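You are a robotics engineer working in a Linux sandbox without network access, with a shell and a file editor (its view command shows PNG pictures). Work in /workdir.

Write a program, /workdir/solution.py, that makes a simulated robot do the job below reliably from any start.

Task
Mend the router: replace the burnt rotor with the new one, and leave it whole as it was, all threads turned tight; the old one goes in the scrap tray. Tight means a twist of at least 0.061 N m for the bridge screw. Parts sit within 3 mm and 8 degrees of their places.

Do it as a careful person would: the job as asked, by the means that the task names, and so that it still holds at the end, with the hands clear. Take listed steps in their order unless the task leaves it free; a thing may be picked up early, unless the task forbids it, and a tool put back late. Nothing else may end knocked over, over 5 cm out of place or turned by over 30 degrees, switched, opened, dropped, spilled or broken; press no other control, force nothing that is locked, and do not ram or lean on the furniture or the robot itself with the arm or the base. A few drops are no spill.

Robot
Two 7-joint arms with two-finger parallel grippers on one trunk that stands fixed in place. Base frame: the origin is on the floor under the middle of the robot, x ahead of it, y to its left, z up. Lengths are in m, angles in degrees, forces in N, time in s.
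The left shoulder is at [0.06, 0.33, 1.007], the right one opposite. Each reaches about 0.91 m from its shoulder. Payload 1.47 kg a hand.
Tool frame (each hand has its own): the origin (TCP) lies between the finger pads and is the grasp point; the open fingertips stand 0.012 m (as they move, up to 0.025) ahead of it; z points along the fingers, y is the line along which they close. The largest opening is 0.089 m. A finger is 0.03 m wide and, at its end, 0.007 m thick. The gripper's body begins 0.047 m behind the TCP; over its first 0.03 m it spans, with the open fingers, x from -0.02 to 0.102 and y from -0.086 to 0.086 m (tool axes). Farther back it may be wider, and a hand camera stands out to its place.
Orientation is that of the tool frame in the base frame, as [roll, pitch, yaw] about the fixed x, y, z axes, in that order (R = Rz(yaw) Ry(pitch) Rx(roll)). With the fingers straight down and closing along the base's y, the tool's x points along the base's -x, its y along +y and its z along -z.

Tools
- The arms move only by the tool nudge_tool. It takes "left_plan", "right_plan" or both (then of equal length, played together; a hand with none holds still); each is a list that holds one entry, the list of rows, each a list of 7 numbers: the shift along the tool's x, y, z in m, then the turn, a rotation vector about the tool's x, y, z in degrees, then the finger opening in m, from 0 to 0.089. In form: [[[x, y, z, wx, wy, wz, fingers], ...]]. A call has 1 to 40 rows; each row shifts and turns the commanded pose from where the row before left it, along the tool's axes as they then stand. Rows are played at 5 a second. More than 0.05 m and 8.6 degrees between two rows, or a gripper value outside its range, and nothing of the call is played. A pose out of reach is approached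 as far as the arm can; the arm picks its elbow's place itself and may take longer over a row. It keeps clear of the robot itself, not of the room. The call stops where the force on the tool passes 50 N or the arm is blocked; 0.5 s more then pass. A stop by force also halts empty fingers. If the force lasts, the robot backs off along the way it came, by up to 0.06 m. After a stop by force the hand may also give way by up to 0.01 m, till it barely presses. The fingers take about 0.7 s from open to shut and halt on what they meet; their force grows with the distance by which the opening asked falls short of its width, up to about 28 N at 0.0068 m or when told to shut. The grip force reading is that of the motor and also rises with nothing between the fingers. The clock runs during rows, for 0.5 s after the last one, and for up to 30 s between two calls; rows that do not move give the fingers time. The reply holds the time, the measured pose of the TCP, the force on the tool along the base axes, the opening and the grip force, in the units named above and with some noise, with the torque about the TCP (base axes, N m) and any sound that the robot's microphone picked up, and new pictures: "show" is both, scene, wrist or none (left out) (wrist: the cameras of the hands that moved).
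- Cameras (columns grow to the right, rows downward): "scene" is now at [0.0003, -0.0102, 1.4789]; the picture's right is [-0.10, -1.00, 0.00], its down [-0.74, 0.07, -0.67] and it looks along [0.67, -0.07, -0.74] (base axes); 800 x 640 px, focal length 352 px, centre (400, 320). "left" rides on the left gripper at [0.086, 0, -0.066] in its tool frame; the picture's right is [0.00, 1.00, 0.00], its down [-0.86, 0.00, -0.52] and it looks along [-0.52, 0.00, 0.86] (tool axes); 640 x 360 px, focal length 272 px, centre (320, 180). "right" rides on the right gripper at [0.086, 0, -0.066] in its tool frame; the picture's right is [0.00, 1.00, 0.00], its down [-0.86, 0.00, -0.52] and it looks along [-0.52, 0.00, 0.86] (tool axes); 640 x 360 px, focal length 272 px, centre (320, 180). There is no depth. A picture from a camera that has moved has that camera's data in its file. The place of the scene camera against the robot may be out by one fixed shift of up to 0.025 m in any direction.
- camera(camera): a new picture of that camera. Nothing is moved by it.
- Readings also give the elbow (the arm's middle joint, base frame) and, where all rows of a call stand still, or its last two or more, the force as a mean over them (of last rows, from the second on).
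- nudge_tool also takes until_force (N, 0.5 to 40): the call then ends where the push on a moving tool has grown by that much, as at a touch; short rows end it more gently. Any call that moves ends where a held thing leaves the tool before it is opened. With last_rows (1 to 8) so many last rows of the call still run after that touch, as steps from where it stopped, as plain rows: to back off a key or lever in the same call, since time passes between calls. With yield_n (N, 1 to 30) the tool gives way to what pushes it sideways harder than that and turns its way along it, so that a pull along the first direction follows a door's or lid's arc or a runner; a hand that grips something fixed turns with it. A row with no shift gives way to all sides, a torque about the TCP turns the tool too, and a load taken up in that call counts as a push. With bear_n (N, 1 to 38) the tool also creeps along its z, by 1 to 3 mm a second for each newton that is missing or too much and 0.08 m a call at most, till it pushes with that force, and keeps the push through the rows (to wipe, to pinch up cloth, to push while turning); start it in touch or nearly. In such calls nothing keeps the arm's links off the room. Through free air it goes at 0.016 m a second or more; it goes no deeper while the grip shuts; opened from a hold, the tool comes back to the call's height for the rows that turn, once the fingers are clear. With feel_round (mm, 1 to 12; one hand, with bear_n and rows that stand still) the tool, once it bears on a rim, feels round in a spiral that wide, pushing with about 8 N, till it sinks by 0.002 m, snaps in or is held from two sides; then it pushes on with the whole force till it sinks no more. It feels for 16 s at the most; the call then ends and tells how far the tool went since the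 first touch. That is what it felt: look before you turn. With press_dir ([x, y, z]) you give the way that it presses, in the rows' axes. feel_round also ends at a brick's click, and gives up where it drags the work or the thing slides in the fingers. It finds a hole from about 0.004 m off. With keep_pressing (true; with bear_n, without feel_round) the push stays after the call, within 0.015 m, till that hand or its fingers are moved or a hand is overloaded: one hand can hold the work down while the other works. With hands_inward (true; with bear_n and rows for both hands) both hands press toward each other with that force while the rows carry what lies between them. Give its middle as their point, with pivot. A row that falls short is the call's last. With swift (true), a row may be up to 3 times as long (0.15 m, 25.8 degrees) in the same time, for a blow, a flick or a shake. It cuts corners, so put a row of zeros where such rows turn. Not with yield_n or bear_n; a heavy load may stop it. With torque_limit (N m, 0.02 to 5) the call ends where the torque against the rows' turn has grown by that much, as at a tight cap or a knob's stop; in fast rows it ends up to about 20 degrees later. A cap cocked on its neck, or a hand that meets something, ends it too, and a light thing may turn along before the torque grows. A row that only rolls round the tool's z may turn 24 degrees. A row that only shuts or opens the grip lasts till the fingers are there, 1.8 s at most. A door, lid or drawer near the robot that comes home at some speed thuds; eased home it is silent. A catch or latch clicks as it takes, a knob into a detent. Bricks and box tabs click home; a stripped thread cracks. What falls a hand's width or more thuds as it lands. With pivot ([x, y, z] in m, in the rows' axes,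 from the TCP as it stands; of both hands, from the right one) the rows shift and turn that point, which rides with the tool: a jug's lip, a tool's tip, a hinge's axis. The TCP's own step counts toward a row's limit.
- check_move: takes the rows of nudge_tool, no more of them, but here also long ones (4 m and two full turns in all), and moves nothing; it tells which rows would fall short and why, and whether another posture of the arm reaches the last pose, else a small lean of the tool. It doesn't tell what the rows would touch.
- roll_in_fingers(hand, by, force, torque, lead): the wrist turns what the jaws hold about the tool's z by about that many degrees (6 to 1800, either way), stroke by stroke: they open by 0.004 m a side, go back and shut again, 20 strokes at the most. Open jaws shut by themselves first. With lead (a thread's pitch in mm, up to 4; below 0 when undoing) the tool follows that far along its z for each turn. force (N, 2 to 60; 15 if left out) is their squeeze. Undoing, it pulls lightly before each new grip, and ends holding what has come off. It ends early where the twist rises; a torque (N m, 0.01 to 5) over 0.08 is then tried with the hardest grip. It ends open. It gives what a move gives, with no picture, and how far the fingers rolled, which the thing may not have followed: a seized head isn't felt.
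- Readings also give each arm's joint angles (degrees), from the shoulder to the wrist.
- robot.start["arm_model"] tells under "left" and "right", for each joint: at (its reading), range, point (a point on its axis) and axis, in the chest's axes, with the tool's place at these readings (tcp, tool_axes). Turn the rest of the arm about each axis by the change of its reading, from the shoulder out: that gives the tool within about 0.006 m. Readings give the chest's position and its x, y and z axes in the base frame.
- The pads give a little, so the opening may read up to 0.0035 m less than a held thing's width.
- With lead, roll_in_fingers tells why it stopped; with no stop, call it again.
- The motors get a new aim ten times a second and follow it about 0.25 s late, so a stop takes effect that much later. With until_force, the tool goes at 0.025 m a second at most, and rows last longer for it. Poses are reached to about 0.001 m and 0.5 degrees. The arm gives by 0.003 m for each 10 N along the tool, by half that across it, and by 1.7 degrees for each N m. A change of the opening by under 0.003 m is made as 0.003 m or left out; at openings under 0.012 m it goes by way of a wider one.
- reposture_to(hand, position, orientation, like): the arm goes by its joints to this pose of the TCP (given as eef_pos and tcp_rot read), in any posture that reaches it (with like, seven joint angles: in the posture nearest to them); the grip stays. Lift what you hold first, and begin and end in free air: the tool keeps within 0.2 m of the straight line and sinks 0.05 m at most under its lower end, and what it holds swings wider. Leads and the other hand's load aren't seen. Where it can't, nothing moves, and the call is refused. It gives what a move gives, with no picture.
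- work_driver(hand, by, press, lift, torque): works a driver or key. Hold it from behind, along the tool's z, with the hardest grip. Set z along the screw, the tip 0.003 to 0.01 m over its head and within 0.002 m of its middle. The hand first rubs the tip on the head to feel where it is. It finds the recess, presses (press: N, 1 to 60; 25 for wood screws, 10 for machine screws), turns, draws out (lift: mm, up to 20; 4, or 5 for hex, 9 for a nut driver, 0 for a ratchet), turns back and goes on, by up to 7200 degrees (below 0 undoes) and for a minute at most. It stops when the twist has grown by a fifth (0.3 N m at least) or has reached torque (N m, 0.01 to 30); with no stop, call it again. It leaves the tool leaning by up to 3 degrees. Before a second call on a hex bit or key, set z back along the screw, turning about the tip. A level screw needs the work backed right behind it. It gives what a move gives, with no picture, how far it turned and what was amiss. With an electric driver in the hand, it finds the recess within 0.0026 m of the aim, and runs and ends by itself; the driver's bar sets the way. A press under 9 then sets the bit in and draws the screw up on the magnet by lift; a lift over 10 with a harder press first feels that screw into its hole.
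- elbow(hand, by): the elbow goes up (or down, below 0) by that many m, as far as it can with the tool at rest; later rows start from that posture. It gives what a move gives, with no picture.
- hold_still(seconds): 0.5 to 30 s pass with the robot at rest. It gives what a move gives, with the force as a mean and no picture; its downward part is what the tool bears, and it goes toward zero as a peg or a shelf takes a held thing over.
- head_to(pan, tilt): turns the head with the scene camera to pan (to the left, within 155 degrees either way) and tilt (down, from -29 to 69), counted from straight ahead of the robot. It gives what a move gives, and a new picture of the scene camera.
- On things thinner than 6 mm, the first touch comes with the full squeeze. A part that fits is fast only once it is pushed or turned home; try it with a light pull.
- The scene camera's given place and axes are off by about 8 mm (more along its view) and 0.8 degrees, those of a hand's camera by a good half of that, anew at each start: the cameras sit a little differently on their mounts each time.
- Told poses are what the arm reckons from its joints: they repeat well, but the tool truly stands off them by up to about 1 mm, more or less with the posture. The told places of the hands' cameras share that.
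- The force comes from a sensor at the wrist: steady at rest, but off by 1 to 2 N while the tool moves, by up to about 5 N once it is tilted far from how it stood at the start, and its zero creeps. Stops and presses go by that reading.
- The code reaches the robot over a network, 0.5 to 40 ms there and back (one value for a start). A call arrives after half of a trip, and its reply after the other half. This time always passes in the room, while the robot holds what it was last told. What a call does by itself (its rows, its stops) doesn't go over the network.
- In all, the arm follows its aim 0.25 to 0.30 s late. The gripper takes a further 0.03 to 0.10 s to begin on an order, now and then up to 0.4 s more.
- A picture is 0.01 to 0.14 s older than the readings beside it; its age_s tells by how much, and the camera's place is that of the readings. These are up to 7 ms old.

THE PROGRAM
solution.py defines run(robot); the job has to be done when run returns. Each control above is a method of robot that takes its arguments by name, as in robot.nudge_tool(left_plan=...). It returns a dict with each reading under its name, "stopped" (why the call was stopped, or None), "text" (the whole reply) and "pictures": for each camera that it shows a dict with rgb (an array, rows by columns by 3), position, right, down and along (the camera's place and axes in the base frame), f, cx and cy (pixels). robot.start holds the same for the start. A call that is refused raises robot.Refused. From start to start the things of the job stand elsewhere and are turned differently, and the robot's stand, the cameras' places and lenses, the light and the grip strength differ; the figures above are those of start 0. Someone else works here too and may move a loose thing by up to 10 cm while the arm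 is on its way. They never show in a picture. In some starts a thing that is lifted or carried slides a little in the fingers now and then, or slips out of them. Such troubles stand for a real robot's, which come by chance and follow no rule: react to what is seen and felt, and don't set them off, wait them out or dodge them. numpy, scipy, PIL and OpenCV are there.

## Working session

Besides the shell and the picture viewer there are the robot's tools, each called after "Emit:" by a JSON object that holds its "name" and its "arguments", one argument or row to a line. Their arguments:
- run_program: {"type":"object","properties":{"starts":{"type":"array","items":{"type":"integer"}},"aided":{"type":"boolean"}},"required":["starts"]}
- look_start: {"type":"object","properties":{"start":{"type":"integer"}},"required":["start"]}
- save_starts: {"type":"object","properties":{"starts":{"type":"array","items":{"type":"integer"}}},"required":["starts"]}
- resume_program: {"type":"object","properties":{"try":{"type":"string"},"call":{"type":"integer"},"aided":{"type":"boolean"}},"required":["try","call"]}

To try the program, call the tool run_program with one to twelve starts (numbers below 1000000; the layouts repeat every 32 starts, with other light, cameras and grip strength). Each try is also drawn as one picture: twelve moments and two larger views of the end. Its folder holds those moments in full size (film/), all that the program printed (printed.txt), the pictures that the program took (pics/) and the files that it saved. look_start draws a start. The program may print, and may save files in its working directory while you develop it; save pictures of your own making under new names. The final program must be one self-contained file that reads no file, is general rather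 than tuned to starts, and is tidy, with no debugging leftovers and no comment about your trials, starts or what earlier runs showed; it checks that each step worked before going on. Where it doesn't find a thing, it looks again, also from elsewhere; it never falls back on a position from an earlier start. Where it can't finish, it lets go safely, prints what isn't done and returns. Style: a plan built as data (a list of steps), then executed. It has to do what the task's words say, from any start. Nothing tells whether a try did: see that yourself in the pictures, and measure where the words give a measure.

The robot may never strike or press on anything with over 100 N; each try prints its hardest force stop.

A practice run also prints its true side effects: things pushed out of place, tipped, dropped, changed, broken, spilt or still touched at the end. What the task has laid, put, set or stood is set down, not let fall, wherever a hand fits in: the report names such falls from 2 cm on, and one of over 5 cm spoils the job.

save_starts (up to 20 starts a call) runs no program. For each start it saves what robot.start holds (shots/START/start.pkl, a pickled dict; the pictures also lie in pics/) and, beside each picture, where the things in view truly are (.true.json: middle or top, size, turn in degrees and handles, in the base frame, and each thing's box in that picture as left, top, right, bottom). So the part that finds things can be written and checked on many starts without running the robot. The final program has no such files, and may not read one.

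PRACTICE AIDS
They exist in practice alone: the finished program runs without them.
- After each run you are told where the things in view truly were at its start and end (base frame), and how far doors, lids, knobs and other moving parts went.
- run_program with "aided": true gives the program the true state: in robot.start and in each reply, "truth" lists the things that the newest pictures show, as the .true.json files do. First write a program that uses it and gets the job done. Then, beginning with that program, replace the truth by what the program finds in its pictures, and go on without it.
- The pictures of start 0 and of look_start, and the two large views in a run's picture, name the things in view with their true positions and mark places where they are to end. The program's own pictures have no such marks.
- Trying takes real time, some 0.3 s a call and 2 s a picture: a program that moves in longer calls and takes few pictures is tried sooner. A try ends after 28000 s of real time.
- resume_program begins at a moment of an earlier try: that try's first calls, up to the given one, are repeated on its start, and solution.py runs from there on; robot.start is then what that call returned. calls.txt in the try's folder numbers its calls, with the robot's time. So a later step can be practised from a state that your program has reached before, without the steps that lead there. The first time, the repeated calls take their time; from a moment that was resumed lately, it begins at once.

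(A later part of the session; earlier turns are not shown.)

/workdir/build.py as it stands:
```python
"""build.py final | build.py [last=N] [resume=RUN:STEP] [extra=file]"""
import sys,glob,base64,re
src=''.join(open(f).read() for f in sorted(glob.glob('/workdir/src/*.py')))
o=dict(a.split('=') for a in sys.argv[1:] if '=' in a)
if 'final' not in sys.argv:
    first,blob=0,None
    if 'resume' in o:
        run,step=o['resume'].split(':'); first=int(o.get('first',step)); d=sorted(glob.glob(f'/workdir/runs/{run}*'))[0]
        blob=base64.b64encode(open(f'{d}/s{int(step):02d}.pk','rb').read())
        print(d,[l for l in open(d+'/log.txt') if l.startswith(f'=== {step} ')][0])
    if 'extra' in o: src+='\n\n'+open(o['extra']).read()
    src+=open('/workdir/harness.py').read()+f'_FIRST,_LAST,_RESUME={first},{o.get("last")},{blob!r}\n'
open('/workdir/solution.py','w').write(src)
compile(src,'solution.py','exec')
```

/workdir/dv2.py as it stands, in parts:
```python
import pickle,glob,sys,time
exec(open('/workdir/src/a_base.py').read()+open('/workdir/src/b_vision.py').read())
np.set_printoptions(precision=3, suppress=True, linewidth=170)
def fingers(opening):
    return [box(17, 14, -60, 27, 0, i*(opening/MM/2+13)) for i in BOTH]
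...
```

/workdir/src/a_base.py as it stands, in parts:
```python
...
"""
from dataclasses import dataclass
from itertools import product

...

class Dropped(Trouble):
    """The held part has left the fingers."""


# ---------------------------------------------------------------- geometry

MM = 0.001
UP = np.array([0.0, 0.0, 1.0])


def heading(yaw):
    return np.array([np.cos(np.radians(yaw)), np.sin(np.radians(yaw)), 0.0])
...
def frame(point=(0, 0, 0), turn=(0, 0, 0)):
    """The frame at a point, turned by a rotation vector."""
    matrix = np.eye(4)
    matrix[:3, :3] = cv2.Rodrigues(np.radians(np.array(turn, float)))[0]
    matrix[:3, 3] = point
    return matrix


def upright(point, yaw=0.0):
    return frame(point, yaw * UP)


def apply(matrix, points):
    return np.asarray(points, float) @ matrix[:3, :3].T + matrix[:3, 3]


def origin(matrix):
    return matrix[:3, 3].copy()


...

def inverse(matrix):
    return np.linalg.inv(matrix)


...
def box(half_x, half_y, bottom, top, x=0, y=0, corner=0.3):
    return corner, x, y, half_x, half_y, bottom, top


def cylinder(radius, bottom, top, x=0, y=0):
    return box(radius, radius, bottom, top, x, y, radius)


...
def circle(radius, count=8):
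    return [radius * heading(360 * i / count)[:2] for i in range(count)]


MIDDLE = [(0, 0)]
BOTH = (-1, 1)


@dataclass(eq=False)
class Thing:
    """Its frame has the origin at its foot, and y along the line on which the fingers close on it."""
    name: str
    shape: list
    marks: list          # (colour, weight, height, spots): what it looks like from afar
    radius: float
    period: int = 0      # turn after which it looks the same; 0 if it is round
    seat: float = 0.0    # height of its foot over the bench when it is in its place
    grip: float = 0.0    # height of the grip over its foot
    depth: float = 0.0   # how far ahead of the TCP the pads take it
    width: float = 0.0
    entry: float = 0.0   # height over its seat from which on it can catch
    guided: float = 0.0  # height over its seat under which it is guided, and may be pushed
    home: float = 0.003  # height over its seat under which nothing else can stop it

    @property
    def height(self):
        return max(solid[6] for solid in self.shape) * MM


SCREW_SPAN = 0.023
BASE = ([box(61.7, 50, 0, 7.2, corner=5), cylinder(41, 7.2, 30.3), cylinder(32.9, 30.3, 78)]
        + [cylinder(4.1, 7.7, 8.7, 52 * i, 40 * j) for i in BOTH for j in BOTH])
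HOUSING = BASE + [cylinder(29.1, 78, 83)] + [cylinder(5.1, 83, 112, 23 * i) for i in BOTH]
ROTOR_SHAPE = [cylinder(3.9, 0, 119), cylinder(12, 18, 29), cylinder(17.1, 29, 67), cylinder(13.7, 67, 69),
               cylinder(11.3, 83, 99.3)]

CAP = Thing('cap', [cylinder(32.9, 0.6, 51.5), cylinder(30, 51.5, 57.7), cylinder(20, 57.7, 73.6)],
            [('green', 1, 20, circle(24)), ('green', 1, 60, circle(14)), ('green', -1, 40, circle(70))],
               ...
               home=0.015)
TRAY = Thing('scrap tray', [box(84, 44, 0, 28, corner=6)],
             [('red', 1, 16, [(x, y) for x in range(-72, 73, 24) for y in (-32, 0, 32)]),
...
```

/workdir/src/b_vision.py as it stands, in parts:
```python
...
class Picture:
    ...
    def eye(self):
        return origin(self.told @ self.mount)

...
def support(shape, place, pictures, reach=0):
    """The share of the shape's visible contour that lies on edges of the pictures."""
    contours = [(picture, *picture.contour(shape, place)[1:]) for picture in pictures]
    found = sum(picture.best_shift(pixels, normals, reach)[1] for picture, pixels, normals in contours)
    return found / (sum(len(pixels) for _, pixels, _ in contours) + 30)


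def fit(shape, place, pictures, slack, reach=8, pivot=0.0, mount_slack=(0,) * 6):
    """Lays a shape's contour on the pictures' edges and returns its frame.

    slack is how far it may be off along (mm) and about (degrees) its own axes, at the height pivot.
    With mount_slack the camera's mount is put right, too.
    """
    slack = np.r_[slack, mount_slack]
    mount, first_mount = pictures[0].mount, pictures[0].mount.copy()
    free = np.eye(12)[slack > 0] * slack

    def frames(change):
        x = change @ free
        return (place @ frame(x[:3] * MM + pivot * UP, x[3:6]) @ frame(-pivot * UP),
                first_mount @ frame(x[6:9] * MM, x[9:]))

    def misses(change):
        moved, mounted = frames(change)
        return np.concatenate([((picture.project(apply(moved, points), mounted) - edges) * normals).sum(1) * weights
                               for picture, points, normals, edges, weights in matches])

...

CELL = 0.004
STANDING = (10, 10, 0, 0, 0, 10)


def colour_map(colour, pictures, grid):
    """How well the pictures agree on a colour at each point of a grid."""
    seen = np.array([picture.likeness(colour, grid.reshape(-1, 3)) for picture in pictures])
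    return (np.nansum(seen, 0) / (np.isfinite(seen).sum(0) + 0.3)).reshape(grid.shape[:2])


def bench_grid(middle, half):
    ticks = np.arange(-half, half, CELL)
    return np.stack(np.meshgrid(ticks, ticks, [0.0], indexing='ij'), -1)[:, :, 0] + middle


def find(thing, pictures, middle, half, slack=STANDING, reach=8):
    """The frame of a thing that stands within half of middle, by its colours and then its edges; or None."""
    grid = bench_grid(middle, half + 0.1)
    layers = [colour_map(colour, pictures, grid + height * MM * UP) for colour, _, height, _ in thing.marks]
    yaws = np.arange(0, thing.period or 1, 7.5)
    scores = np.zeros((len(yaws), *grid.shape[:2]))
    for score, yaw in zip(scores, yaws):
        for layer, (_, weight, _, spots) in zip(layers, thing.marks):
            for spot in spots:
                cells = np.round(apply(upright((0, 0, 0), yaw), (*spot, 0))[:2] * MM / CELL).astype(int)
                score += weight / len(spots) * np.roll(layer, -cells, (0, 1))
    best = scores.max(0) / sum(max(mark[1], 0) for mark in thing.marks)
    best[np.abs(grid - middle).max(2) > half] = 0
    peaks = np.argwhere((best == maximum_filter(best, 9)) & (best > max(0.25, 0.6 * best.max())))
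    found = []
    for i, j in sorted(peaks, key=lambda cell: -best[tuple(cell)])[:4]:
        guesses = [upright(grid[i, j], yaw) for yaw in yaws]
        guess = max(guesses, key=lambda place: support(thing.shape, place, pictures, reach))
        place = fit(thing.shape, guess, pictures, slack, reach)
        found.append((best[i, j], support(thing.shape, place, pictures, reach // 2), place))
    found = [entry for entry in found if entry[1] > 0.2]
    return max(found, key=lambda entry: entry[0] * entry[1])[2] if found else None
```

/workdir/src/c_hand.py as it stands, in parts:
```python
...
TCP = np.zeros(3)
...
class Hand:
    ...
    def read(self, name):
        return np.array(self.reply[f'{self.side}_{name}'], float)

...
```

```bash
cd /workdir && cp -r src old/src_036 && python - <<'EOF'
s=open('src/a_base.py').read()
s=s.replace("from dataclasses import dataclass\n","from contextlib import suppress\nfrom dataclasses import dataclass\n")
s=s.replace('''class Dropped(Trouble):
    """The held part has left the fingers."""


''','')
s=s.replace("UP = np.array([0.0, 0.0, 1.0])\n","UP = np.array([0.0, 0.0, 1.0])\nLEVEL = np.array([1.0, 1.0, 0.0])\nSAME = np.eye(4)\n")
s=s.replace('''def inverse(matrix):
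    return np.linalg.inv(matrix)
''','''def tilt_of(matrix):
    return np.degrees(np.arccos(np.clip(matrix[2, 2], -1, 1)))


def inverse(matrix):
    return np.linalg.inv(matrix)


def moved(place, change, about):
    """The place after a change that is given in a frame riding with it."""
    return place @ about @ change @ inverse(about)
''')
s=s.replace('''MIDDLE = [(0, 0)]
''','''def lying(along, height, tilt=90):
    """The frame of a toppled thing, with the point of its axis that is so far along at a height over the origin."""
    return frame(height * MM * UP, (tilt, 0, 0)) @ frame(-along * MM * UP)


MIDDLE = [(0, 0)]
''')
a=s.index('@dataclass(eq=False)'); b=s.index('SCREW_SPAN =')
s=s[:a]+'''@dataclass(eq=False)
class Thing:
    """Its frame has the origin at its foot, and y along the line on which the fingers close on it."""
    name: str
    shape: list
    marks: list          # (colour, weight, height, spots): what it looks like from afar
    radius: float
    period: int = 0      # turn after which it looks the same; 0 if it is round
    fallen: tuple = ()   # the frames in which it lies when it has toppled
    seat: float = 0.0    # height of its foot over the bench when it is in its place
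    grip: float = 0.0    # height of the grip over its foot
    depth: float = 0.0   # how far ahead of the TCP the pads take it
    width: float = 0.0
    pull: float = 5.0    # N that it may take to lift it
    entry: float = 0.0   # height over its seat from which on it can catch
    guided: float = 0.0  # height over its seat under which it is guided, and may be pushed
    home: float = 0.003  # height over its seat under which nothing else can stop it

    @property
    def height(self):
        return max(solid[6] for solid in self.shape) * MM

    @property
    def pads(self):
        return frame(self.grip * UP)


'''+s[b:]
a=s.index("CAP = Thing("); b=s.index("TRAY = Thing(")
s=s[:a]+'''ROTOR = dict(radius=0.018, fallen=(lying(82, 17),), seat=0.010, grip=0.091, depth=0.017, width=0.0228, pull=8,
             entry=0.074, guided=0.06, home=0.007)

CAP = Thing('cap', [cylinder(32.9, 0.6, 51.5), cylinder(30, 51.5, 57.7), cylinder(20, 57.7, 73.6)],
            [('green', 1, 20, circle(24)), ('green', 1, 60, circle(14)), ('green', -1, 40, circle(70))],
            radius=0.034, fallen=(lying(35, 33),), seat=0.078, grip=0.030, depth=0.010, width=0.066, pull=30,
            entry=0.052, guided=0.02, home=0.015)
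BRIDGE = Thing('bridge', [box(28.1, 9.2, 6, 13.3, corner=6), cylinder(11.9, 6, 22.4), cylinder(9.4, 22.4, 22.4),
                          cylinder(4.3, 22.4, 22.4)],
               [('grey', 1, 22, circle(8)), ('bench', -1, 13, [(x, y) for x in (-24, -16, 16, 24) for y in (-5, 5)]),
                ('bench', 1, 8, circle(48))],
               radius=0.028, period=180, fallen=(lying(11, 11, 76),), seat=0.107, grip=0.014, depth=0.016, width=0.024,
               entry=0.018)
RING = Thing('brush ring', [cylinder(28.9, 0, 9.5), cylinder(14.7, 9.5, 9.5)]
             + [box(5.9, 7.1, 9.5, 22.2, 0, 21 * i) for i in BOTH],
             [('grey', 1, 9, [(15 * i, 15 * j) for i in BOTH for j in BOTH]), ('brass', 1, 21, [(0, -21), (0, 21)]),
              ('bench', 0.5, 5, circle(50))],
             radius=0.03, period=180, seat=0.084, grip=0.016, depth=0.0145, width=0.056,
             entry=0.028, guided=0.0255, home=0.008)
NEW_ROTOR = Thing('new rotor', ROTOR_SHAPE,
                  [('copper', 1, 73, circle(5, 4)), ('copper', 1, 92, circle(5, 4)), ('copper', -1, 85, circle(40)),
                   ('copper', -0.5, 10, circle(20))], **ROTOR)
OLD_ROTOR = Thing('burnt rotor', ROTOR_SHAPE,
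                  [('black', 1, 73, circle(5, 4)), ('black', 1, 92, circle(5, 4)), ('black', -1, 85, circle(40))], **ROTOR)
DRIVER = Thing('driver', [cylinder(2, 0, 46), cylinder(9.5, 46, 52), cylinder(12, 52, 107.5)],
               [('yellow', 1, 60, circle(5, 4)), ('yellow', 1, 100, circle(5, 4)), ('yellow', -1, 80, circle(35))],
               radius=0.014, fallen=(lying(80, 12),), seat=0.014, grip=0.084, depth=0.008, width=0.025,
               entry=0.032, guided=0.04, home=0.015)
'''+s[b:]
s=s.replace("cylinder(11.3, 83, 99.3)]\n\nROTOR =","cylinder(11.3, 83, 99.3)]\nROTOR =")
open('src/a_base.py','w').write(s)

s=open('src/b_vision.py').read()
s=s.replace("def fit(shape, place, pictures, slack, reach=8, pivot=0.0, mount_slack=(0,) * 6):","def fit(shape, place, pictures, slack, reach=8, about=SAME, mount_slack=(0,) * 6):")
s=s.replace("slack is how far it may be off along (mm) and about (degrees) its own axes, at the height pivot.","slack is how far it may be off along (mm) and round (degrees) the axes of the frame about, which rides with it.")
s=s.replace("""        return (place @ frame(x[:3] * MM + pivot * UP, x[3:6]) @ frame(-pivot * UP),
                first_mount @ frame(x[6:9] * MM, x[9:]))""","""        return moved(place, frame(x[:3] * MM, x[3:6]), about), first_mount @ frame(x[6:9] * MM, x[9:])""")
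s=s.replace("moved, mounted = frames(change)","laid, mounted = frames(change)").replace("apply(moved, points)","apply(laid, points)")
s=s.replace("CELL = 0.004\nSTANDING = (10, 10, 0, 0, 0, 10)\n",'''def best_of(shape, guesses, pictures, reach):
    return max(guesses, key=lambda place: support(shape, place, pictures, reach))


CELL = 0.004
''')
a=s.index("def find(")
s=s[:a]+'''def find(thing, pictures, middle, half, posture=SAME):
    """The frame of a thing that rests within half of middle, by its colours and then its edges; or None."""
    grid, layers = bench_grid(middle, half + 0.1), {}
    yaws = np.arange(0, (thing.period or 1) if posture is SAME else 360, 7.5)
    scores = np.zeros((len(yaws), *grid.shape[:2]))
    for colour, weight, height, spots in thing.marks:
        for point in apply(posture, [(x * MM, y * MM, height * MM) for x, y in spots]):
            layer = colour, round(point[2], 3)
            if layer not in layers:
                layers[layer] = colour_map(colour, pictures, grid + point * UP)
            for score, yaw in zip(scores, yaws):
                cells = np.round(apply(upright((0, 0, 0), yaw), point)[:2] / CELL).astype(int)
                score += weight / len(spots) * np.roll(layers[layer], -cells, (0, 1))
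    best = scores.max(0) / sum(max(mark[1], 0) for mark in thing.marks)
    best[np.abs(grid - middle).max(2) > half] = 0
    peaks = np.argwhere((best == maximum_filter(best, 9)) & (best > max(0.25, 0.6 * best.max())))
    found = []
    for i, j in sorted(peaks, key=lambda cell: -best[tuple(cell)])[:4]:
        guess = best_of(thing.shape, [upright(grid[i, j], yaw) @ posture for yaw in yaws], pictures, 8)
        place = fit(thing.shape, guess, pictures, (10, 10, 0, 0, 0, 10), about=inverse(posture))
        found.append((best[i, j], support(thing.shape, place, pictures, 4), place))
    found = [entry for entry in found if entry[1] > 0.2]
    return max(found, key=lambda entry: entry[0] * entry[1])[2] if found else None


'''
open('src/b_vision.py','w').write(s)
EOF
cat dv2.py | head -40; python - <<'EOF'
import re,glob
for f in sorted(glob.glob('/workdir/runs/036*/log.txt')):
    for l in open(f):
        if 'HELD' in l and ('TAKEN' in l): print(f[18:29],re.sub(r'was.*change','',l.strip()))
EOF
```

```text
import pickle,glob,sys,time
exec(open('/workdir/src/a_base.py').read()+open('/workdir/src/b_vision.py').read())
np.set_printoptions(precision=3, suppress=True, linewidth=170)
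def fingers(opening):
    return [box(17, 14, -60, 27, 0, i*(opening/MM/2+13)) for i in BOTH]
def load(f,mount=None):
    d=pickle.load(open(f,'rb'))
    if 'tool' not in d:
        d['tool']=frame(d['tcp']); d['tool'][:3,:3]=Rotation.from_euler('xyz',d['rot'],degrees=True).as_matrix()
    p=Picture(d,(d['mount'].copy() if 'mount' in d else np.eye(4)) if mount is None else mount,d.get('screens') or [(fingers(d['opening']),d['tool'])]); p.d=d; p.name=f; return p
def draw(p,items,sc=3,half=(110,110),centre=None,gamma=0.8):
    c=p.project(apply(items[0][1],[[0,0,np.mean([s[5]+s[6] for s in items[0][0]])*0.5e-3]]))[0] if centre is None else np.array(centre)
    M=np.array([[sc,0,-(c[0]-half[0])*sc],[0,sc,-(c[1]-half[1])*sc]],float)
    im=cv2.warpAffine(p.rgb[...,::-1],M,(int(2*half[0]*sc),int(2*half[1]*sc)),flags=cv2.INTER_CUBIC); im=(255*(im/255.)**gamma).astype(np.uint8)
    for shape,place in items:
        for u in p.contour(shape,place)[1]*sc+M[:,2]: cv2.circle(im,(int(round(u[0])),int(round(u[1]))),0 if sc<3 else 1,(255,0,255),-1)
    cv2.putText(im,p.name.replace('runs/',''),(3,12),0,0.4,(0,255,255),1)
    return im
def sheet(ims,cols,out='v/a.jpg'):
    h=max(i.shape[0] for i in ims); w=max(i.shape[1] for i in ims)
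    M=np.zeros((h*((len(ims)+cols-1)//cols),w*cols,3),np.uint8)
    for k,im in enumerate(ims): M[k//cols*h:k//cols*h+im.shape[0],k%cols*w:k%cols*w+im.shape[1]]=im
    cv2.imwrite(out,M,[cv2.IMWRITE_JPEG_QUALITY,92])
def truth(ps,name):
    for p in ps if isinstance(ps,list) else [ps]:
        for t in p.d['truth'] or []:
            if t['name']==name: return np.array(t.get('centre',t.get('top')))
def sixdof(F): return np.r_[F[:3,3]*1e3,Rotation.from_matrix(F[:3,:3]).as_rotvec(degrees=True)]
start45/log HELD brush ring  [-0.27 -0.00 -3.61 | 0.00 1.08 -0.00] TAKEN
start48/log HELD cap  [-1.26 0.00 -3.77 | -0.00 -0.36 -0.00] TAKEN
start50/log HELD burnt rotor  [2.46 0.00 3.80 | -0.00 -1.21 -0.00] TAKEN
```

```bash
cd /workdir && ls && wc -l src/*.py harness.py build.py && cat src/a_base.py
```

```text
build.py
cal.py
core.py
d1.py
d2.py
dv.py
dv2.py
dv3.py
harness.py
lay.py
lg.py
lib.py
m12L.npy
m14L.npy
m17L.npy
m2L.npy
m7L.npy
m8R.npy
m9L.npy
mk.sh
mont.py
old
ov.py
pics
pm.py
runs
shots
sl.py
solution.py
src
start0
t.py
tw.py
v
vis.py
x1.py
x12L.npy
x14L.npy
x17L.npy
x2.py
x2L.npy
x3.py
x4.py
x7L.npy
x8R.npy
x9L.npy
  207 src/a_base.py
  205 src/b_vision.py
  124 src/c_hand.py
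  491 src/d_job.py
   98 harness.py
   14 build.py
 1139 total
"""Mends the router: swaps its burnt rotor for the new one and builds it up again.

The left hand takes the router apart and puts it together; the right hand tightens the bridge
screws with the hex driver. Shapes are in millimetres, everything else in metres and degrees.
A frame is a 4 x 4 matrix; a hand's pose is [x, y, z, yaw, lean].
"""
from contextlib import suppress
from dataclasses import dataclass
from itertools import product

import cv2
import numpy as np
from scipy.ndimage import map_coordinates, maximum_filter
from scipy.spatial.transform import Rotation


class Trouble(Exception):
    """A step did not work out."""


# ---------------------------------------------------------------- geometry

MM = 0.001
UP = np.array([0.0, 0.0, 1.0])
LEVEL = np.array([1.0, 1.0, 0.0])
SAME = np.eye(4)


def heading(yaw):
    return np.array([np.cos(np.radians(yaw)), np.sin(np.radians(yaw)), 0.0])


def bearing(vector):
    return np.degrees(np.arctan2(vector[1], vector[0]))


def nearest(angle, to, period=360):
    return angle + period * round((to - angle) / period)


def frame(point=(0, 0, 0), turn=(0, 0, 0)):
    """The frame at a point, turned by a rotation vector."""
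    matrix = np.eye(4)
    matrix[:3, :3] = cv2.Rodrigues(np.radians(np.array(turn, float)))[0]
    matrix[:3, 3] = point
    return matrix


def upright(point, yaw=0.0):
    return frame(point, yaw * UP)


def apply(matrix, points):
    return np.asarray(points, float) @ matrix[:3, :3].T + matrix[:3, 3]


def origin(matrix):
    return matrix[:3, 3].copy()


def yaw_of(matrix, near=160, period=360):
    return nearest(bearing(matrix[:3, 1]) - 90, near, period)


def tilt_of(matrix):
    return np.degrees(np.arccos(np.clip(matrix[2, 2], -1, 1)))


def inverse(matrix):
    return np.linalg.inv(matrix)


def moved(place, change, about):
    """The place after a change that is given in a frame riding with it."""
    return place @ about @ change @ inverse(about)


def pose(point, yaw, lean=0.0):
    """Fingers down at lean 0; the camera sits behind the yaw's heading, a lean tips the fingers along it."""
    return np.array([*point, yaw, lean], float)


def raised(goal, height):
    return goal + np.r_[height * UP, 0, 0]


def tool_frame(goal):
    return upright(goal[:3], goal[3]) @ frame(turn=(0, 180 - goal[4], 0))


def pose_with(local, point, yaw, lean=0.0):
    """The pose that brings a point of the tool frame to a point in the room."""
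    return pose(point - apply(tool_frame(pose((0, 0, 0), yaw, lean)), local), yaw, lean)


# ---------------------------------------------------------------- the things

def box(half_x, half_y, bottom, top, x=0, y=0, corner=0.3):
    return corner, x, y, half_x, half_y, bottom, top


def cylinder(radius, bottom, top, x=0, y=0):
    return box(radius, radius, bottom, top, x, y, radius)


def lifted(shape, height):
    return [(*solid[:5], solid[5] + height, solid[6] + height) for solid in shape]


def circle(radius, count=8):
    return [radius * heading(360 * i / count)[:2] for i in range(count)]


def lying(along, height, tilt=90):
    """The frame of a toppled thing, with the point of its axis that is so far along at a height over the origin."""
    return frame(height * MM * UP, (tilt, 0, 0)) @ frame(-along * MM * UP)


MIDDLE = [(0, 0)]
BOTH = (-1, 1)


@dataclass(eq=False)
class Thing:
    """Its frame has the origin at its foot, and y along the line on which the fingers close on it."""
    name: str
    shape: list
    marks: list          # (colour, weight, height, spots): what it looks like from afar
    radius: float
    period: int = 0      # turn after which it looks the same; 0 if it is round
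    fallen: tuple = ()   # the frames in which it lies when it has toppled
    seat: float = 0.0    # height of its foot over the bench when it is in its place
    grip: float = 0.0    # height of the grip over its foot
    depth: float = 0.0   # how far ahead of the TCP the pads take it
    width: float = 0.0
    pull: float = 5.0    # N that it may take to lift it
    entry: float = 0.0   # height over its seat from which on it can catch
    guided: float = 0.0  # height over its seat under which it is guided, and may be pushed
    home: float = 0.003  # height over its seat under which nothing else can stop it

    @property
    def height(self):
        return max(solid[6] for solid in self.shape) * MM

    @property
    def pads(self):
        return frame(self.grip * UP)


SCREW_SPAN = 0.023
BASE = ([box(61.7, 50, 0, 7.2, corner=5), cylinder(41, 7.2, 30.3), cylinder(32.9, 30.3, 78)]
        + [cylinder(4.1, 7.7, 8.7, 52 * i, 40 * j) for i in BOTH for j in BOTH])
HOUSING = BASE + [cylinder(29.1, 78, 83)] + [cylinder(5.1, 83, 112, 23 * i) for i in BOTH]
ROTOR_SHAPE = [cylinder(3.9, 0, 119), cylinder(12, 18, 29), cylinder(17.1, 29, 67), cylinder(13.7, 67, 69),
               cylinder(11.3, 83, 99.3)]
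ROTOR = dict(radius=0.018, fallen=(lying(82, 17),), seat=0.010, grip=0.091, depth=0.017, width=0.0228, pull=8,
             entry=0.074, guided=0.06, home=0.007)

CAP = Thing('cap', [cylinder(32.9, 0.6, 51.5), cylinder(30, 51.5, 57.7), cylinder(20, 57.7, 73.6)],
            [('green', 1, 20, circle(24)), ('green', 1, 60, circle(14)), ('green', -1, 40, circle(70))],
            radius=0.034, fallen=(lying(35, 33),), seat=0.078, grip=0.030, depth=0.010, width=0.066, pull=30,
            entry=0.052, guided=0.02, home=0.015)
BRIDGE = Thing('bridge', [box(28.1, 9.2, 6, 13.3, corner=6), cylinder(11.9, 6, 22.4), cylinder(9.4, 22.4, 22.4),
                          cylinder(4.3, 22.4, 22.4)],
               [('grey', 1, 22, circle(8)), ('bench', -1, 13, [(x, y) for x in (-24, -16, 16, 24) for y in (-5, 5)]),
                ('bench', 1, 8, circle(48))],
               radius=0.028, period=180, fallen=(lying(11, 11, 76),), seat=0.107, grip=0.014, depth=0.016, width=0.024,
               entry=0.018)
RING = Thing('brush ring', [cylinder(28.9, 0, 9.5), cylinder(14.7, 9.5, 9.5)]
             + [box(5.9, 7.1, 9.5, 22.2, 0, 21 * i) for i in BOTH],
             [('grey', 1, 9, [(15 * i, 15 * j) for i in BOTH for j in BOTH]), ('brass', 1, 21, [(0, -21), (0, 21)]),
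              ('bench', 0.5, 5, circle(50))],
             radius=0.03, period=180, seat=0.084, grip=0.016, depth=0.0145, width=0.056,
             entry=0.028, guided=0.0255, home=0.008)
NEW_ROTOR = Thing('new rotor', ROTOR_SHAPE,
                  [('copper', 1, 73, circle(5, 4)), ('copper', 1, 92, circle(5, 4)), ('copper', -1, 85, circle(40)),
                   ('copper', -0.5, 10, circle(20))], **ROTOR)
OLD_ROTOR = Thing('burnt rotor', ROTOR_SHAPE,
                  [('black', 1, 73, circle(5, 4)), ('black', 1, 92, circle(5, 4)), ('black', -1, 85, circle(40))], **ROTOR)
DRIVER = Thing('driver', [cylinder(2, 0, 46), cylinder(9.5, 46, 52), cylinder(12, 52, 107.5)],
               [('yellow', 1, 60, circle(5, 4)), ('yellow', 1, 100, circle(5, 4)), ('yellow', -1, 80, circle(35))],
               radius=0.014, fallen=(lying(80, 12),), seat=0.014, grip=0.084, depth=0.008, width=0.025,
               entry=0.032, guided=0.04, home=0.015)
TRAY = Thing('scrap tray', [box(84, 44, 0, 28, corner=6)],
             [('red', 1, 16, [(x, y) for x in range(-72, 73, 24) for y in (-32, 0, 32)]),
              ('red', -1, 16, [(x, 62 * i) for x in (-60, 0, 60) for i in BOTH] + [(-102, 0), (102, 0)])],
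             radius=0.095, period=180)
BODY = Thing('housing', HOUSING, [], radius=0.045)
ROUTER = Thing('router', BASE + lifted(CAP.shape, CAP.seat / MM),
               [('green', 1, 115, circle(18)), ('blue', 1, 7, [(x * i, 36 * j) for x in (44, 54) for i in BOTH for j in BOTH]),
                ('blue', -0.5, 7, [(x, 62 * j) for x in (-45, 45) for j in BOTH]), ('green', -1, 115, circle(70))],
               radius=0.045, period=180)

# Middle and spread of log(red / green), log(blue / green) and log(green), counted from the bench's.
COLOURS = {
    'bench': ((0, 0, 0), (0.08, 0.07, 0.7)),
    'green': ((-0.03, -0.5, 0), (0.13, 0.2, 0.9)),
    'blue': ((-0.03, 0.32, -0.35), (0.13, 0.12, 0.7)),
    'red': ((1.1, 0.04, -0.75), (0.35, 0.17, 0.9)),
    'copper': ((0.65, -0.42, -0.4), (0.22, 0.2, 0.9)),
    'brass': ((0.48, -0.58, -0.1), (0.17, 0.2, 0.8)),
    'yellow': ((0.52, -1.2, -0.1), (0.25, 0.4, 0.9)),
    'grey': ((0.21, 0.1, 0.2), (0.09, 0.11, 0.7)),
    'black': ((0.25, 0.05, -1.3), (0.25, 0.25, 0.6)),
}
```

```bash
cd /workdir && cat src/b_vision.py
```

```text
# ---------------------------------------------------------------- seeing

def hidden(shape, points, eye, skin=0.2):
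    """Which points the shape hides from the eye, all in the shape's frame."""
    rays = eye - points + 1e-9
    out = np.zeros(len(points), bool)
    for corner, x, y, half_x, half_y, bottom, top in shape:
        if top > bottom:
            starts = points - (x, y, (bottom + top) / 2)
            half = np.array([half_x, half_y, (top - bottom) / 2]) - skin
            near, far = np.sort([(-half - starts) / rays, (half - starts) / rays], axis=0)
            near, far = np.maximum(near.max(1), 0), far.min(1)
            hit = near < far
            probes = starts[hit, :2] + np.linspace(near[hit], far[hit], 12)[..., None] * rays[hit, :2]
            beyond = np.maximum(np.abs(probes) - (half_x - corner, half_y - corner), 0)
            out[hit] |= np.linalg.norm(beyond, axis=2).min(0) < corner - skin
    return out


def outline(shape, eye, gap=1.5):
    """Points and tangents of the shape's edges that the eye sees, in the shape's frame."""
    angles = (np.arange(65) + 0.5) * np.pi / 32
    normals = np.c_[np.cos(angles), np.sin(angles)]
    lines = []
    for corner, x, y, half_x, half_y, bottom, top in shape:
        rim = (x, y) + np.sign(normals) * (half_x - corner, half_y - corner) + corner * normals
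        front = ((eye[:2] - rim) * normals).sum(1) > 0
        sides = ((rim[1:] + rim[:-1]) / 2)[front[1:] != front[:-1]]
        run = np.r_[0, np.linalg.norm(np.diff(rim, axis=0), axis=1).cumsum()]
        marks = np.linspace(0, run[-1], max(16, int(run[-1] / gap)))
        rim = np.c_[np.interp(marks, run, rim[:, 0]), np.interp(marks, run, rim[:, 1])]
        lines += [np.c_[rim, np.full(len(rim), z)] for z in {bottom, top}]
        lines += [np.linspace((*side, bottom), (*side, top), int((top - bottom) / gap) + 1) for side in sides]
    points = np.vstack([(line[1:] + line[:-1]) / 2 for line in lines])
    tangents = np.vstack([line[1:] - line[:-1] for line in lines])
    seen = ~hidden(shape, points, eye)
    return points[seen], tangents[seen]


def sample(image, pixels):
    """The image's channels at the pixels; NaN outside it."""
    spots = pixels.reshape(-1, 2)[:, ::-1].T
    channels = [map_coordinates(image[..., c], spots, order=1, cval=np.nan) for c in range(image.shape[2])]
    return np.stack(channels, -1).reshape(*pixels.shape[:-1], image.shape[2])


class Picture:
    """A hand camera's picture. The mount is the camera's true frame in its told one, shared by its pictures."""

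    def __init__(self, shot, mount, screens):
        self.rgb, self.mount, self.screens = shot['rgb'], mount, screens
        self.told = frame(shot['position'])
        self.told[:3, :3] = Rotation.from_matrix(np.array([shot['right'], shot['down'], shot['along']]).T).as_matrix()
        self.focal, self.middle = shot['f'], np.array([shot['cx'], shot['cy']]) - 0.5
        rgb = self.rgb.astype(np.float32)
        self.smooth = cv2.GaussianBlur(np.sqrt(rgb + 4), (0, 0), 0.7)
        dx, dy = (cv2.Sobel(cv2.GaussianBlur(self.smooth, (0, 0), 0.8), -1, *order) / 8 for order in ((1, 0), (0, 1)))
        xx, yy, xy = (dx * dx).sum(2), (dy * dy).sum(2), (dx * dy).sum(2)
        self.grain = np.dstack([xx - yy, 2 * xy]) / (xx + yy + 0.06)[..., None]
        red, green, blue = cv2.split(np.log(cv2.GaussianBlur(rgb, (0, 0), 0.8) + 6))
        tint = np.dstack([red - green, blue - green, green])
        bench = (tint[..., 0] < -0.1) & (np.abs(tint[..., 1] + 0.15) < 0.25)
        self.tint = tint - (np.median(tint[bench], 0) if bench.any() else (-0.2, -0.15, 5))

    @property
    def eye(self):
        return origin(self.told @ self.mount)

    def project(self, points, mount=None):
        local = apply(inverse(self.told @ (self.mount if mount is None else mount)), points)
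        return local[:, :2] / np.maximum(local[:, 2:], MM) * self.focal + self.middle

    def shows(self, points):
        """Which points lie in the picture and behind nothing that is known."""
        pixels = self.project(points)
        shown = ((pixels > 3) & (pixels < np.array(self.rgb.shape[1::-1]) - 4)).all(1)
        for shape, place in self.screens:
            local = inverse(place)
            shown[shown] = ~hidden(shape, apply(local, points[shown]) / MM, apply(local, self.eye) / MM)
        return shown

    def likeness(self, colour, points):
        """How well the points' pixels have the colour, from 0 to 1; NaN where they are not shown."""
        middle, spread = COLOURS[colour]
        off = (((sample(self.tint, self.project(points)) - middle) / spread) ** 2).sum(1)
        return np.where(self.shows(points), np.exp(-off ** 2 / 8), np.nan)

    def contour(self, shape, place):
        """The shape's visible edge points (m, in its frame), with their pixels and normals."""
        points, tangents = outline(shape, apply(inverse(place), self.eye) / MM)
        shown = self.shows(apply(place, points * MM))
        points, tangents = points[shown] * MM, tangents[shown] * MM
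        pixels = self.project(apply(place, points))
        along = self.project(apply(place, points + 0.1 * tangents)) - pixels
        return points, pixels, along[:, ::-1] * (1, -1) / (np.linalg.norm(along, axis=1, keepdims=True) + 1e-9)

    def best_shift(self, pixels, normals, reach):
        """The shift of a contour that lays it best on the picture's edges, and the support that it has there."""
        shifts = np.array(list(product(range(-reach, reach + 1), repeat=2)))
        stride = len(pixels) // 400 + 1
        spots = np.round(pixels[::stride]).astype(int) + shifts[:, None]
        spots = np.clip(spots, 0, np.array(self.rgb.shape[1::-1]) - 1)
        nx, ny = normals[::stride].T
        support = np.einsum('spc,pc->s', self.grain[spots[..., 1], spots[..., 0]], np.c_[nx * nx - ny * ny, 2 * nx * ny])
        return shifts[support.argmax()], support.max() * stride

    def nearest_edges(self, pixels, normals, reach):
        """For each contour pixel the edge next to it along its normal, and a weight for that edge's strength."""
        steps = np.arange(-reach - 1, reach + 1.1, 0.5)
        profile = sample(self.smooth, pixels[:, None] + steps[:, None] * normals[:, None])
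        slope = np.nan_to_num(np.linalg.norm(profile[:, 2:] - profile[:, :-2], axis=2))
        steps, before, top, after = steps[2:-2], slope[:, :-2], slope[:, 1:-1], slope[:, 2:]
        peaks = np.where((top > before) & (top >= after), top, 0)
        best = np.arange(len(peaks)), (np.sqrt(peaks) * np.exp(-(steps / reach) ** 2)).argmax(1)
        offset = steps[best[1]] + 0.25 * (after - before)[best] / np.maximum((2 * top - before - after)[best], 1e-6)
        return pixels + np.clip(offset, -reach, reach)[:, None] * normals, np.clip(peaks[best] / 0.6 - 0.3, 0, 1)


def support(shape, place, pictures, reach=0):
    """The share of the shape's visible contour that lies on edges of the pictures."""
    contours = [(picture, *picture.contour(shape, place)[1:]) for picture in pictures]
    found = sum(picture.best_shift(pixels, normals, reach)[1] for picture, pixels, normals in contours)
    return found / (sum(len(pixels) for _, pixels, _ in contours) + 30)


def fit(shape, place, pictures, slack, reach=8, about=SAME, mount_slack=(0,) * 6):
    """Lays a shape's contour on the pictures' edges and returns its frame.

    slack is how far it may be off along (mm) and round (degrees) the axes of the frame about, which rides with it.
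    With mount_slack the camera's mount is put right, too.
    """
    slack = np.r_[slack, mount_slack]
    mount, first_mount = pictures[0].mount, pictures[0].mount.copy()
    free = np.eye(12)[slack > 0] * slack

    def frames(change):
        x = change @ free
        return moved(place, frame(x[:3] * MM, x[3:6]), about), first_mount @ frame(x[6:9] * MM, x[9:])

    def misses(change):
        laid, mounted = frames(change)
        return np.concatenate([((picture.project(apply(laid, points), mounted) - edges) * normals).sum(1) * weights
                               for picture, points, normals, edges, weights in matches])

    change = np.zeros(len(free))
    for wide, narrow in ((reach, 4), (reach // 2, 3), (0, 3), (0, 2), (0, 2)):
        matches = []
        for picture in pictures:
            points, pixels, normals = picture.contour(shape, frames(change)[0])
            shift = picture.best_shift(pixels, normals, wide)[0]
            matches.append((picture, points, normals, *picture.nearest_edges(pixels + shift, normals, narrow)))
        miss = misses(change)
        slopes = np.array([(misses(change + 1e-3 * unit) - miss) / 1e-3 for unit in np.eye(len(free))]).T
        step = np.zeros(len(free))
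        for scale in (wide + narrow, narrow, *[narrow / 5] * 5):
            weighted = slopes.T * 0.5 / (1 + ((miss + slopes @ step) / scale) ** 2)
            step = -np.linalg.solve(weighted @ slopes + np.eye(len(free)), weighted @ miss + change)
        change = change + step
        mount[:] = frames(change)[1]
    return frames(change)[0]


def best_of(shape, guesses, pictures, reach):
    return max(guesses, key=lambda place: support(shape, place, pictures, reach))


CELL = 0.004


def colour_map(colour, pictures, grid):
    """How well the pictures agree on a colour at each point of a grid."""
    seen = np.array([picture.likeness(colour, grid.reshape(-1, 3)) for picture in pictures])
    return (np.nansum(seen, 0) / (np.isfinite(seen).sum(0) + 0.3)).reshape(grid.shape[:2])


def bench_grid(middle, half):
    ticks = np.arange(-half, half, CELL)
    return np.stack(np.meshgrid(ticks, ticks, [0.0], indexing='ij'), -1)[:, :, 0] + middle


def find(thing, pictures, middle, half, posture=SAME):
    """The frame of a thing that rests within half of middle, by its colours and then its edges; or None."""
    grid, layers = bench_grid(middle, half + 0.1), {}
    yaws = np.arange(0, (thing.period or 1) if posture is SAME else 360, 7.5)
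    scores = np.zeros((len(yaws), *grid.shape[:2]))
    for colour, weight, height, spots in thing.marks:
        for point in apply(posture, [(x * MM, y * MM, height * MM) for x, y in spots]):
            layer = colour, round(point[2], 3)
            if layer not in layers:
                layers[layer] = colour_map(colour, pictures, grid + point * UP)
            for score, yaw in zip(scores, yaws):
                cells = np.round(apply(upright((0, 0, 0), yaw), point)[:2] / CELL).astype(int)
                score += weight / len(spots) * np.roll(layers[layer], -cells, (0, 1))
    best = scores.max(0) / sum(max(mark[1], 0) for mark in thing.marks)
    best[np.abs(grid - middle).max(2) > half] = 0
    peaks = np.argwhere((best == maximum_filter(best, 9)) & (best > max(0.25, 0.6 * best.max())))
    found = []
    for i, j in sorted(peaks, key=lambda cell: -best[tuple(cell)])[:4]:
        guess = best_of(thing.shape, [upright(grid[i, j], yaw) @ posture for yaw in yaws], pictures, 8)
        place = fit(thing.shape, guess, pictures, (10, 10, 0, 0, 0, 10), about=inverse(posture))
        found.append((best[i, j], support(thing.shape, place, pictures, 4), place))
    found = [entry for entry in found if entry[1] > 0.2]
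    return max(found, key=lambda entry: entry[0] * entry[1])[2] if found else None
```

```bash
cd /workdir && cat src/c_hand.py
```

```text
# ---------------------------------------------------------------- moving

WIDE, SHUT = 0.089, 0.0
TCP = np.zeros(3)


def finger_shape(opening):
    return [box(17, 14, -60, 27, 0, i * (opening / MM / 2 + 13)) for i in BOTH]


def hand_balls(opening):
    """Balls (x, y, z, radius; mm, tool frame) that cover the fingers, the gripper, its camera and the wrist."""
    half = opening / MM / 2
    return np.array([(x, i * (half + out), z, 9) for i in BOTH for x in (-7, 7) for z, out in ((17, 2), (0, 4))]
                    + [(0, i * (half + 14), -24, 18) for i in BOTH] + [(0, y, -56, 22) for y in range(-64, 65, 32)]
                    + [(x, 0, -68, 25) for x in (45, 80)] + [(0, 0, z, 55) for z in range(-260, -120, 40)])


def distance(shape, points):
    """How far the points are from a shape, in its frame."""
    gaps = []
    for corner, x, y, half_x, half_y, bottom, top in shape:
        beyond = np.maximum(np.abs(points[:, :2] - (x, y)) - (half_x - corner, half_y - corner), 0)
        aside = np.maximum(np.linalg.norm(beyond, axis=1) - corner, 0)
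        gaps.append(np.hypot(aside, points[:, 2] - np.clip(points[:, 2], bottom, top)))
    return np.min(gaps, 0)


class Hand:
    """One arm. Rows count from the pose last commanded, so it keeps that pose: as goal and as the frame aim."""

    def __init__(self, robot, side):
        self.robot, self.side, self.reply = robot, side, robot.start
        sign = 1 if side == 'left' else -1
        self.shoulder = np.array([0.06, 0.33 * sign, 1.007])
        self.rest = pose((0.3, 0.42 * sign - 0.04, 1.08), 0)
        self.mount = np.eye(4)
        self.opening = WIDE
        self.goal = pose(self.position, sign * (160 + self.read('joint angles')[6]))
        self.resync()

    def read(self, name):
        return np.array(self.reply[f'{self.side}_{name}'], float)

    @property
    def position(self):
        return self.read('eef_pos')

    @property
    def tool(self):
        return frame(self.position, Rotation.from_euler('xyz', self.read('tcp_rot'), True).as_rotvec(True))

    def resync(self):
        self.aim = self.tool
        yaw, fingers = yaw_of(self.aim, self.goal[3]), self.aim[:3, 2]
        self.goal = pose(self.position, yaw, np.degrees(np.arctan2(fingers @ heading(yaw), -fingers[2])))

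    def spare_reach(self, goal):
        """How much farther the arm could stretch at this pose."""
        tool = tool_frame(goal)
        x, y, z = apply(inverse(tool), self.shoulder)
        return 0.645 - np.hypot(np.hypot(x, y) - 0.076, z + 0.247)

    def row(self, goal, opening=None):
        self.goal = goal
        self.opening = self.opening if opening is None else opening
        step = inverse(self.aim) @ tool_frame(goal)
        shift, turn = origin(step).round(4), Rotation.from_matrix(step[:3, :3]).as_rotvec(True).round(2)
        self.aim = self.aim @ frame(shift, turn)
        return [*shift.tolist(), *turn.tolist(), float(self.opening)]

    def rows(self, goal, step=0.04):
        """Rows along the straight way to the goal, drawn in toward the shoulder where it leaves the reach."""
        way = goal - self.goal
        count = int(np.linalg.norm(way[:3]) / step + np.linalg.norm(way[3:]) / 8.3 - 1e-6) + 1
        poses = np.linspace(self.goal, goal, count + 1)[1:]
        for between in poses[:-1]:
            while self.spare_reach(between) < min(self.spare_reach(self.goal), self.spare_reach(goal), 0.01) - MM:
                between[:3] += MM * heading(bearing(self.shoulder - between[:3]))
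        return [self.row(between) for between in poses]

    def play(self, rows, **options):
        """Plays the rows and tells whether a touch that was asked for ended them."""
        for first in range(0, len(rows), 40):
            self.reply = self.robot.nudge_tool(**{f'{self.side}_plan': [rows[first:first + 40]]}, **options)
            stop = self.reply['stopped']
            if stop and 'as much as was asked' in stop:
                return True
            if stop:
                self.resync()
                raise (Dropped if 'left the tool' in stop else Trouble)(stop)
        return False

    def move(self, *goals, step=0.04, still=1):
        for _ in range(2):
            rows = [row for goal in goals for row in self.rows(goal, step)]
            self.play(rows + [self.row(self.goal) for _ in range(still)])
            if np.linalg.norm(apply(self.tool - self.aim, [TCP, 0.1 * UP, (0.1, 0, 0)]), axis=1).max() < 0.004:
                return
            self.resync()
            goals = goals[-1:]
        raise Trouble(f'the {self.side} hand fell short of its goal')

    def feel(self, rise, force, step=MM):
        """Goes straight up or down till the force has grown by so much, and tells whether it has."""
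        touched = self.play(self.rows(raised(self.goal, rise), step), until_force=force)
        if touched:
            self.goal = raised(self.goal, self.position[2] - self.goal[2])
            self.aim[2, 3] = self.goal[2]
        return touched

    def fingers(self, opening):
        """Opens or shuts the fingers and returns the opening that they reach."""
        self.play([self.row(self.goal, opening) for _ in range(4)])
        return self.read('opening')

    def pause(self):
        self.reply = self.robot.hold_still(seconds=0.5)

    def look(self, screens=()):
        shot = self.robot.camera(camera=self.side)['pictures'][self.side]
        return Picture(shot, self.mount, [(finger_shape(self.read('opening')), self.tool), *screens])
```

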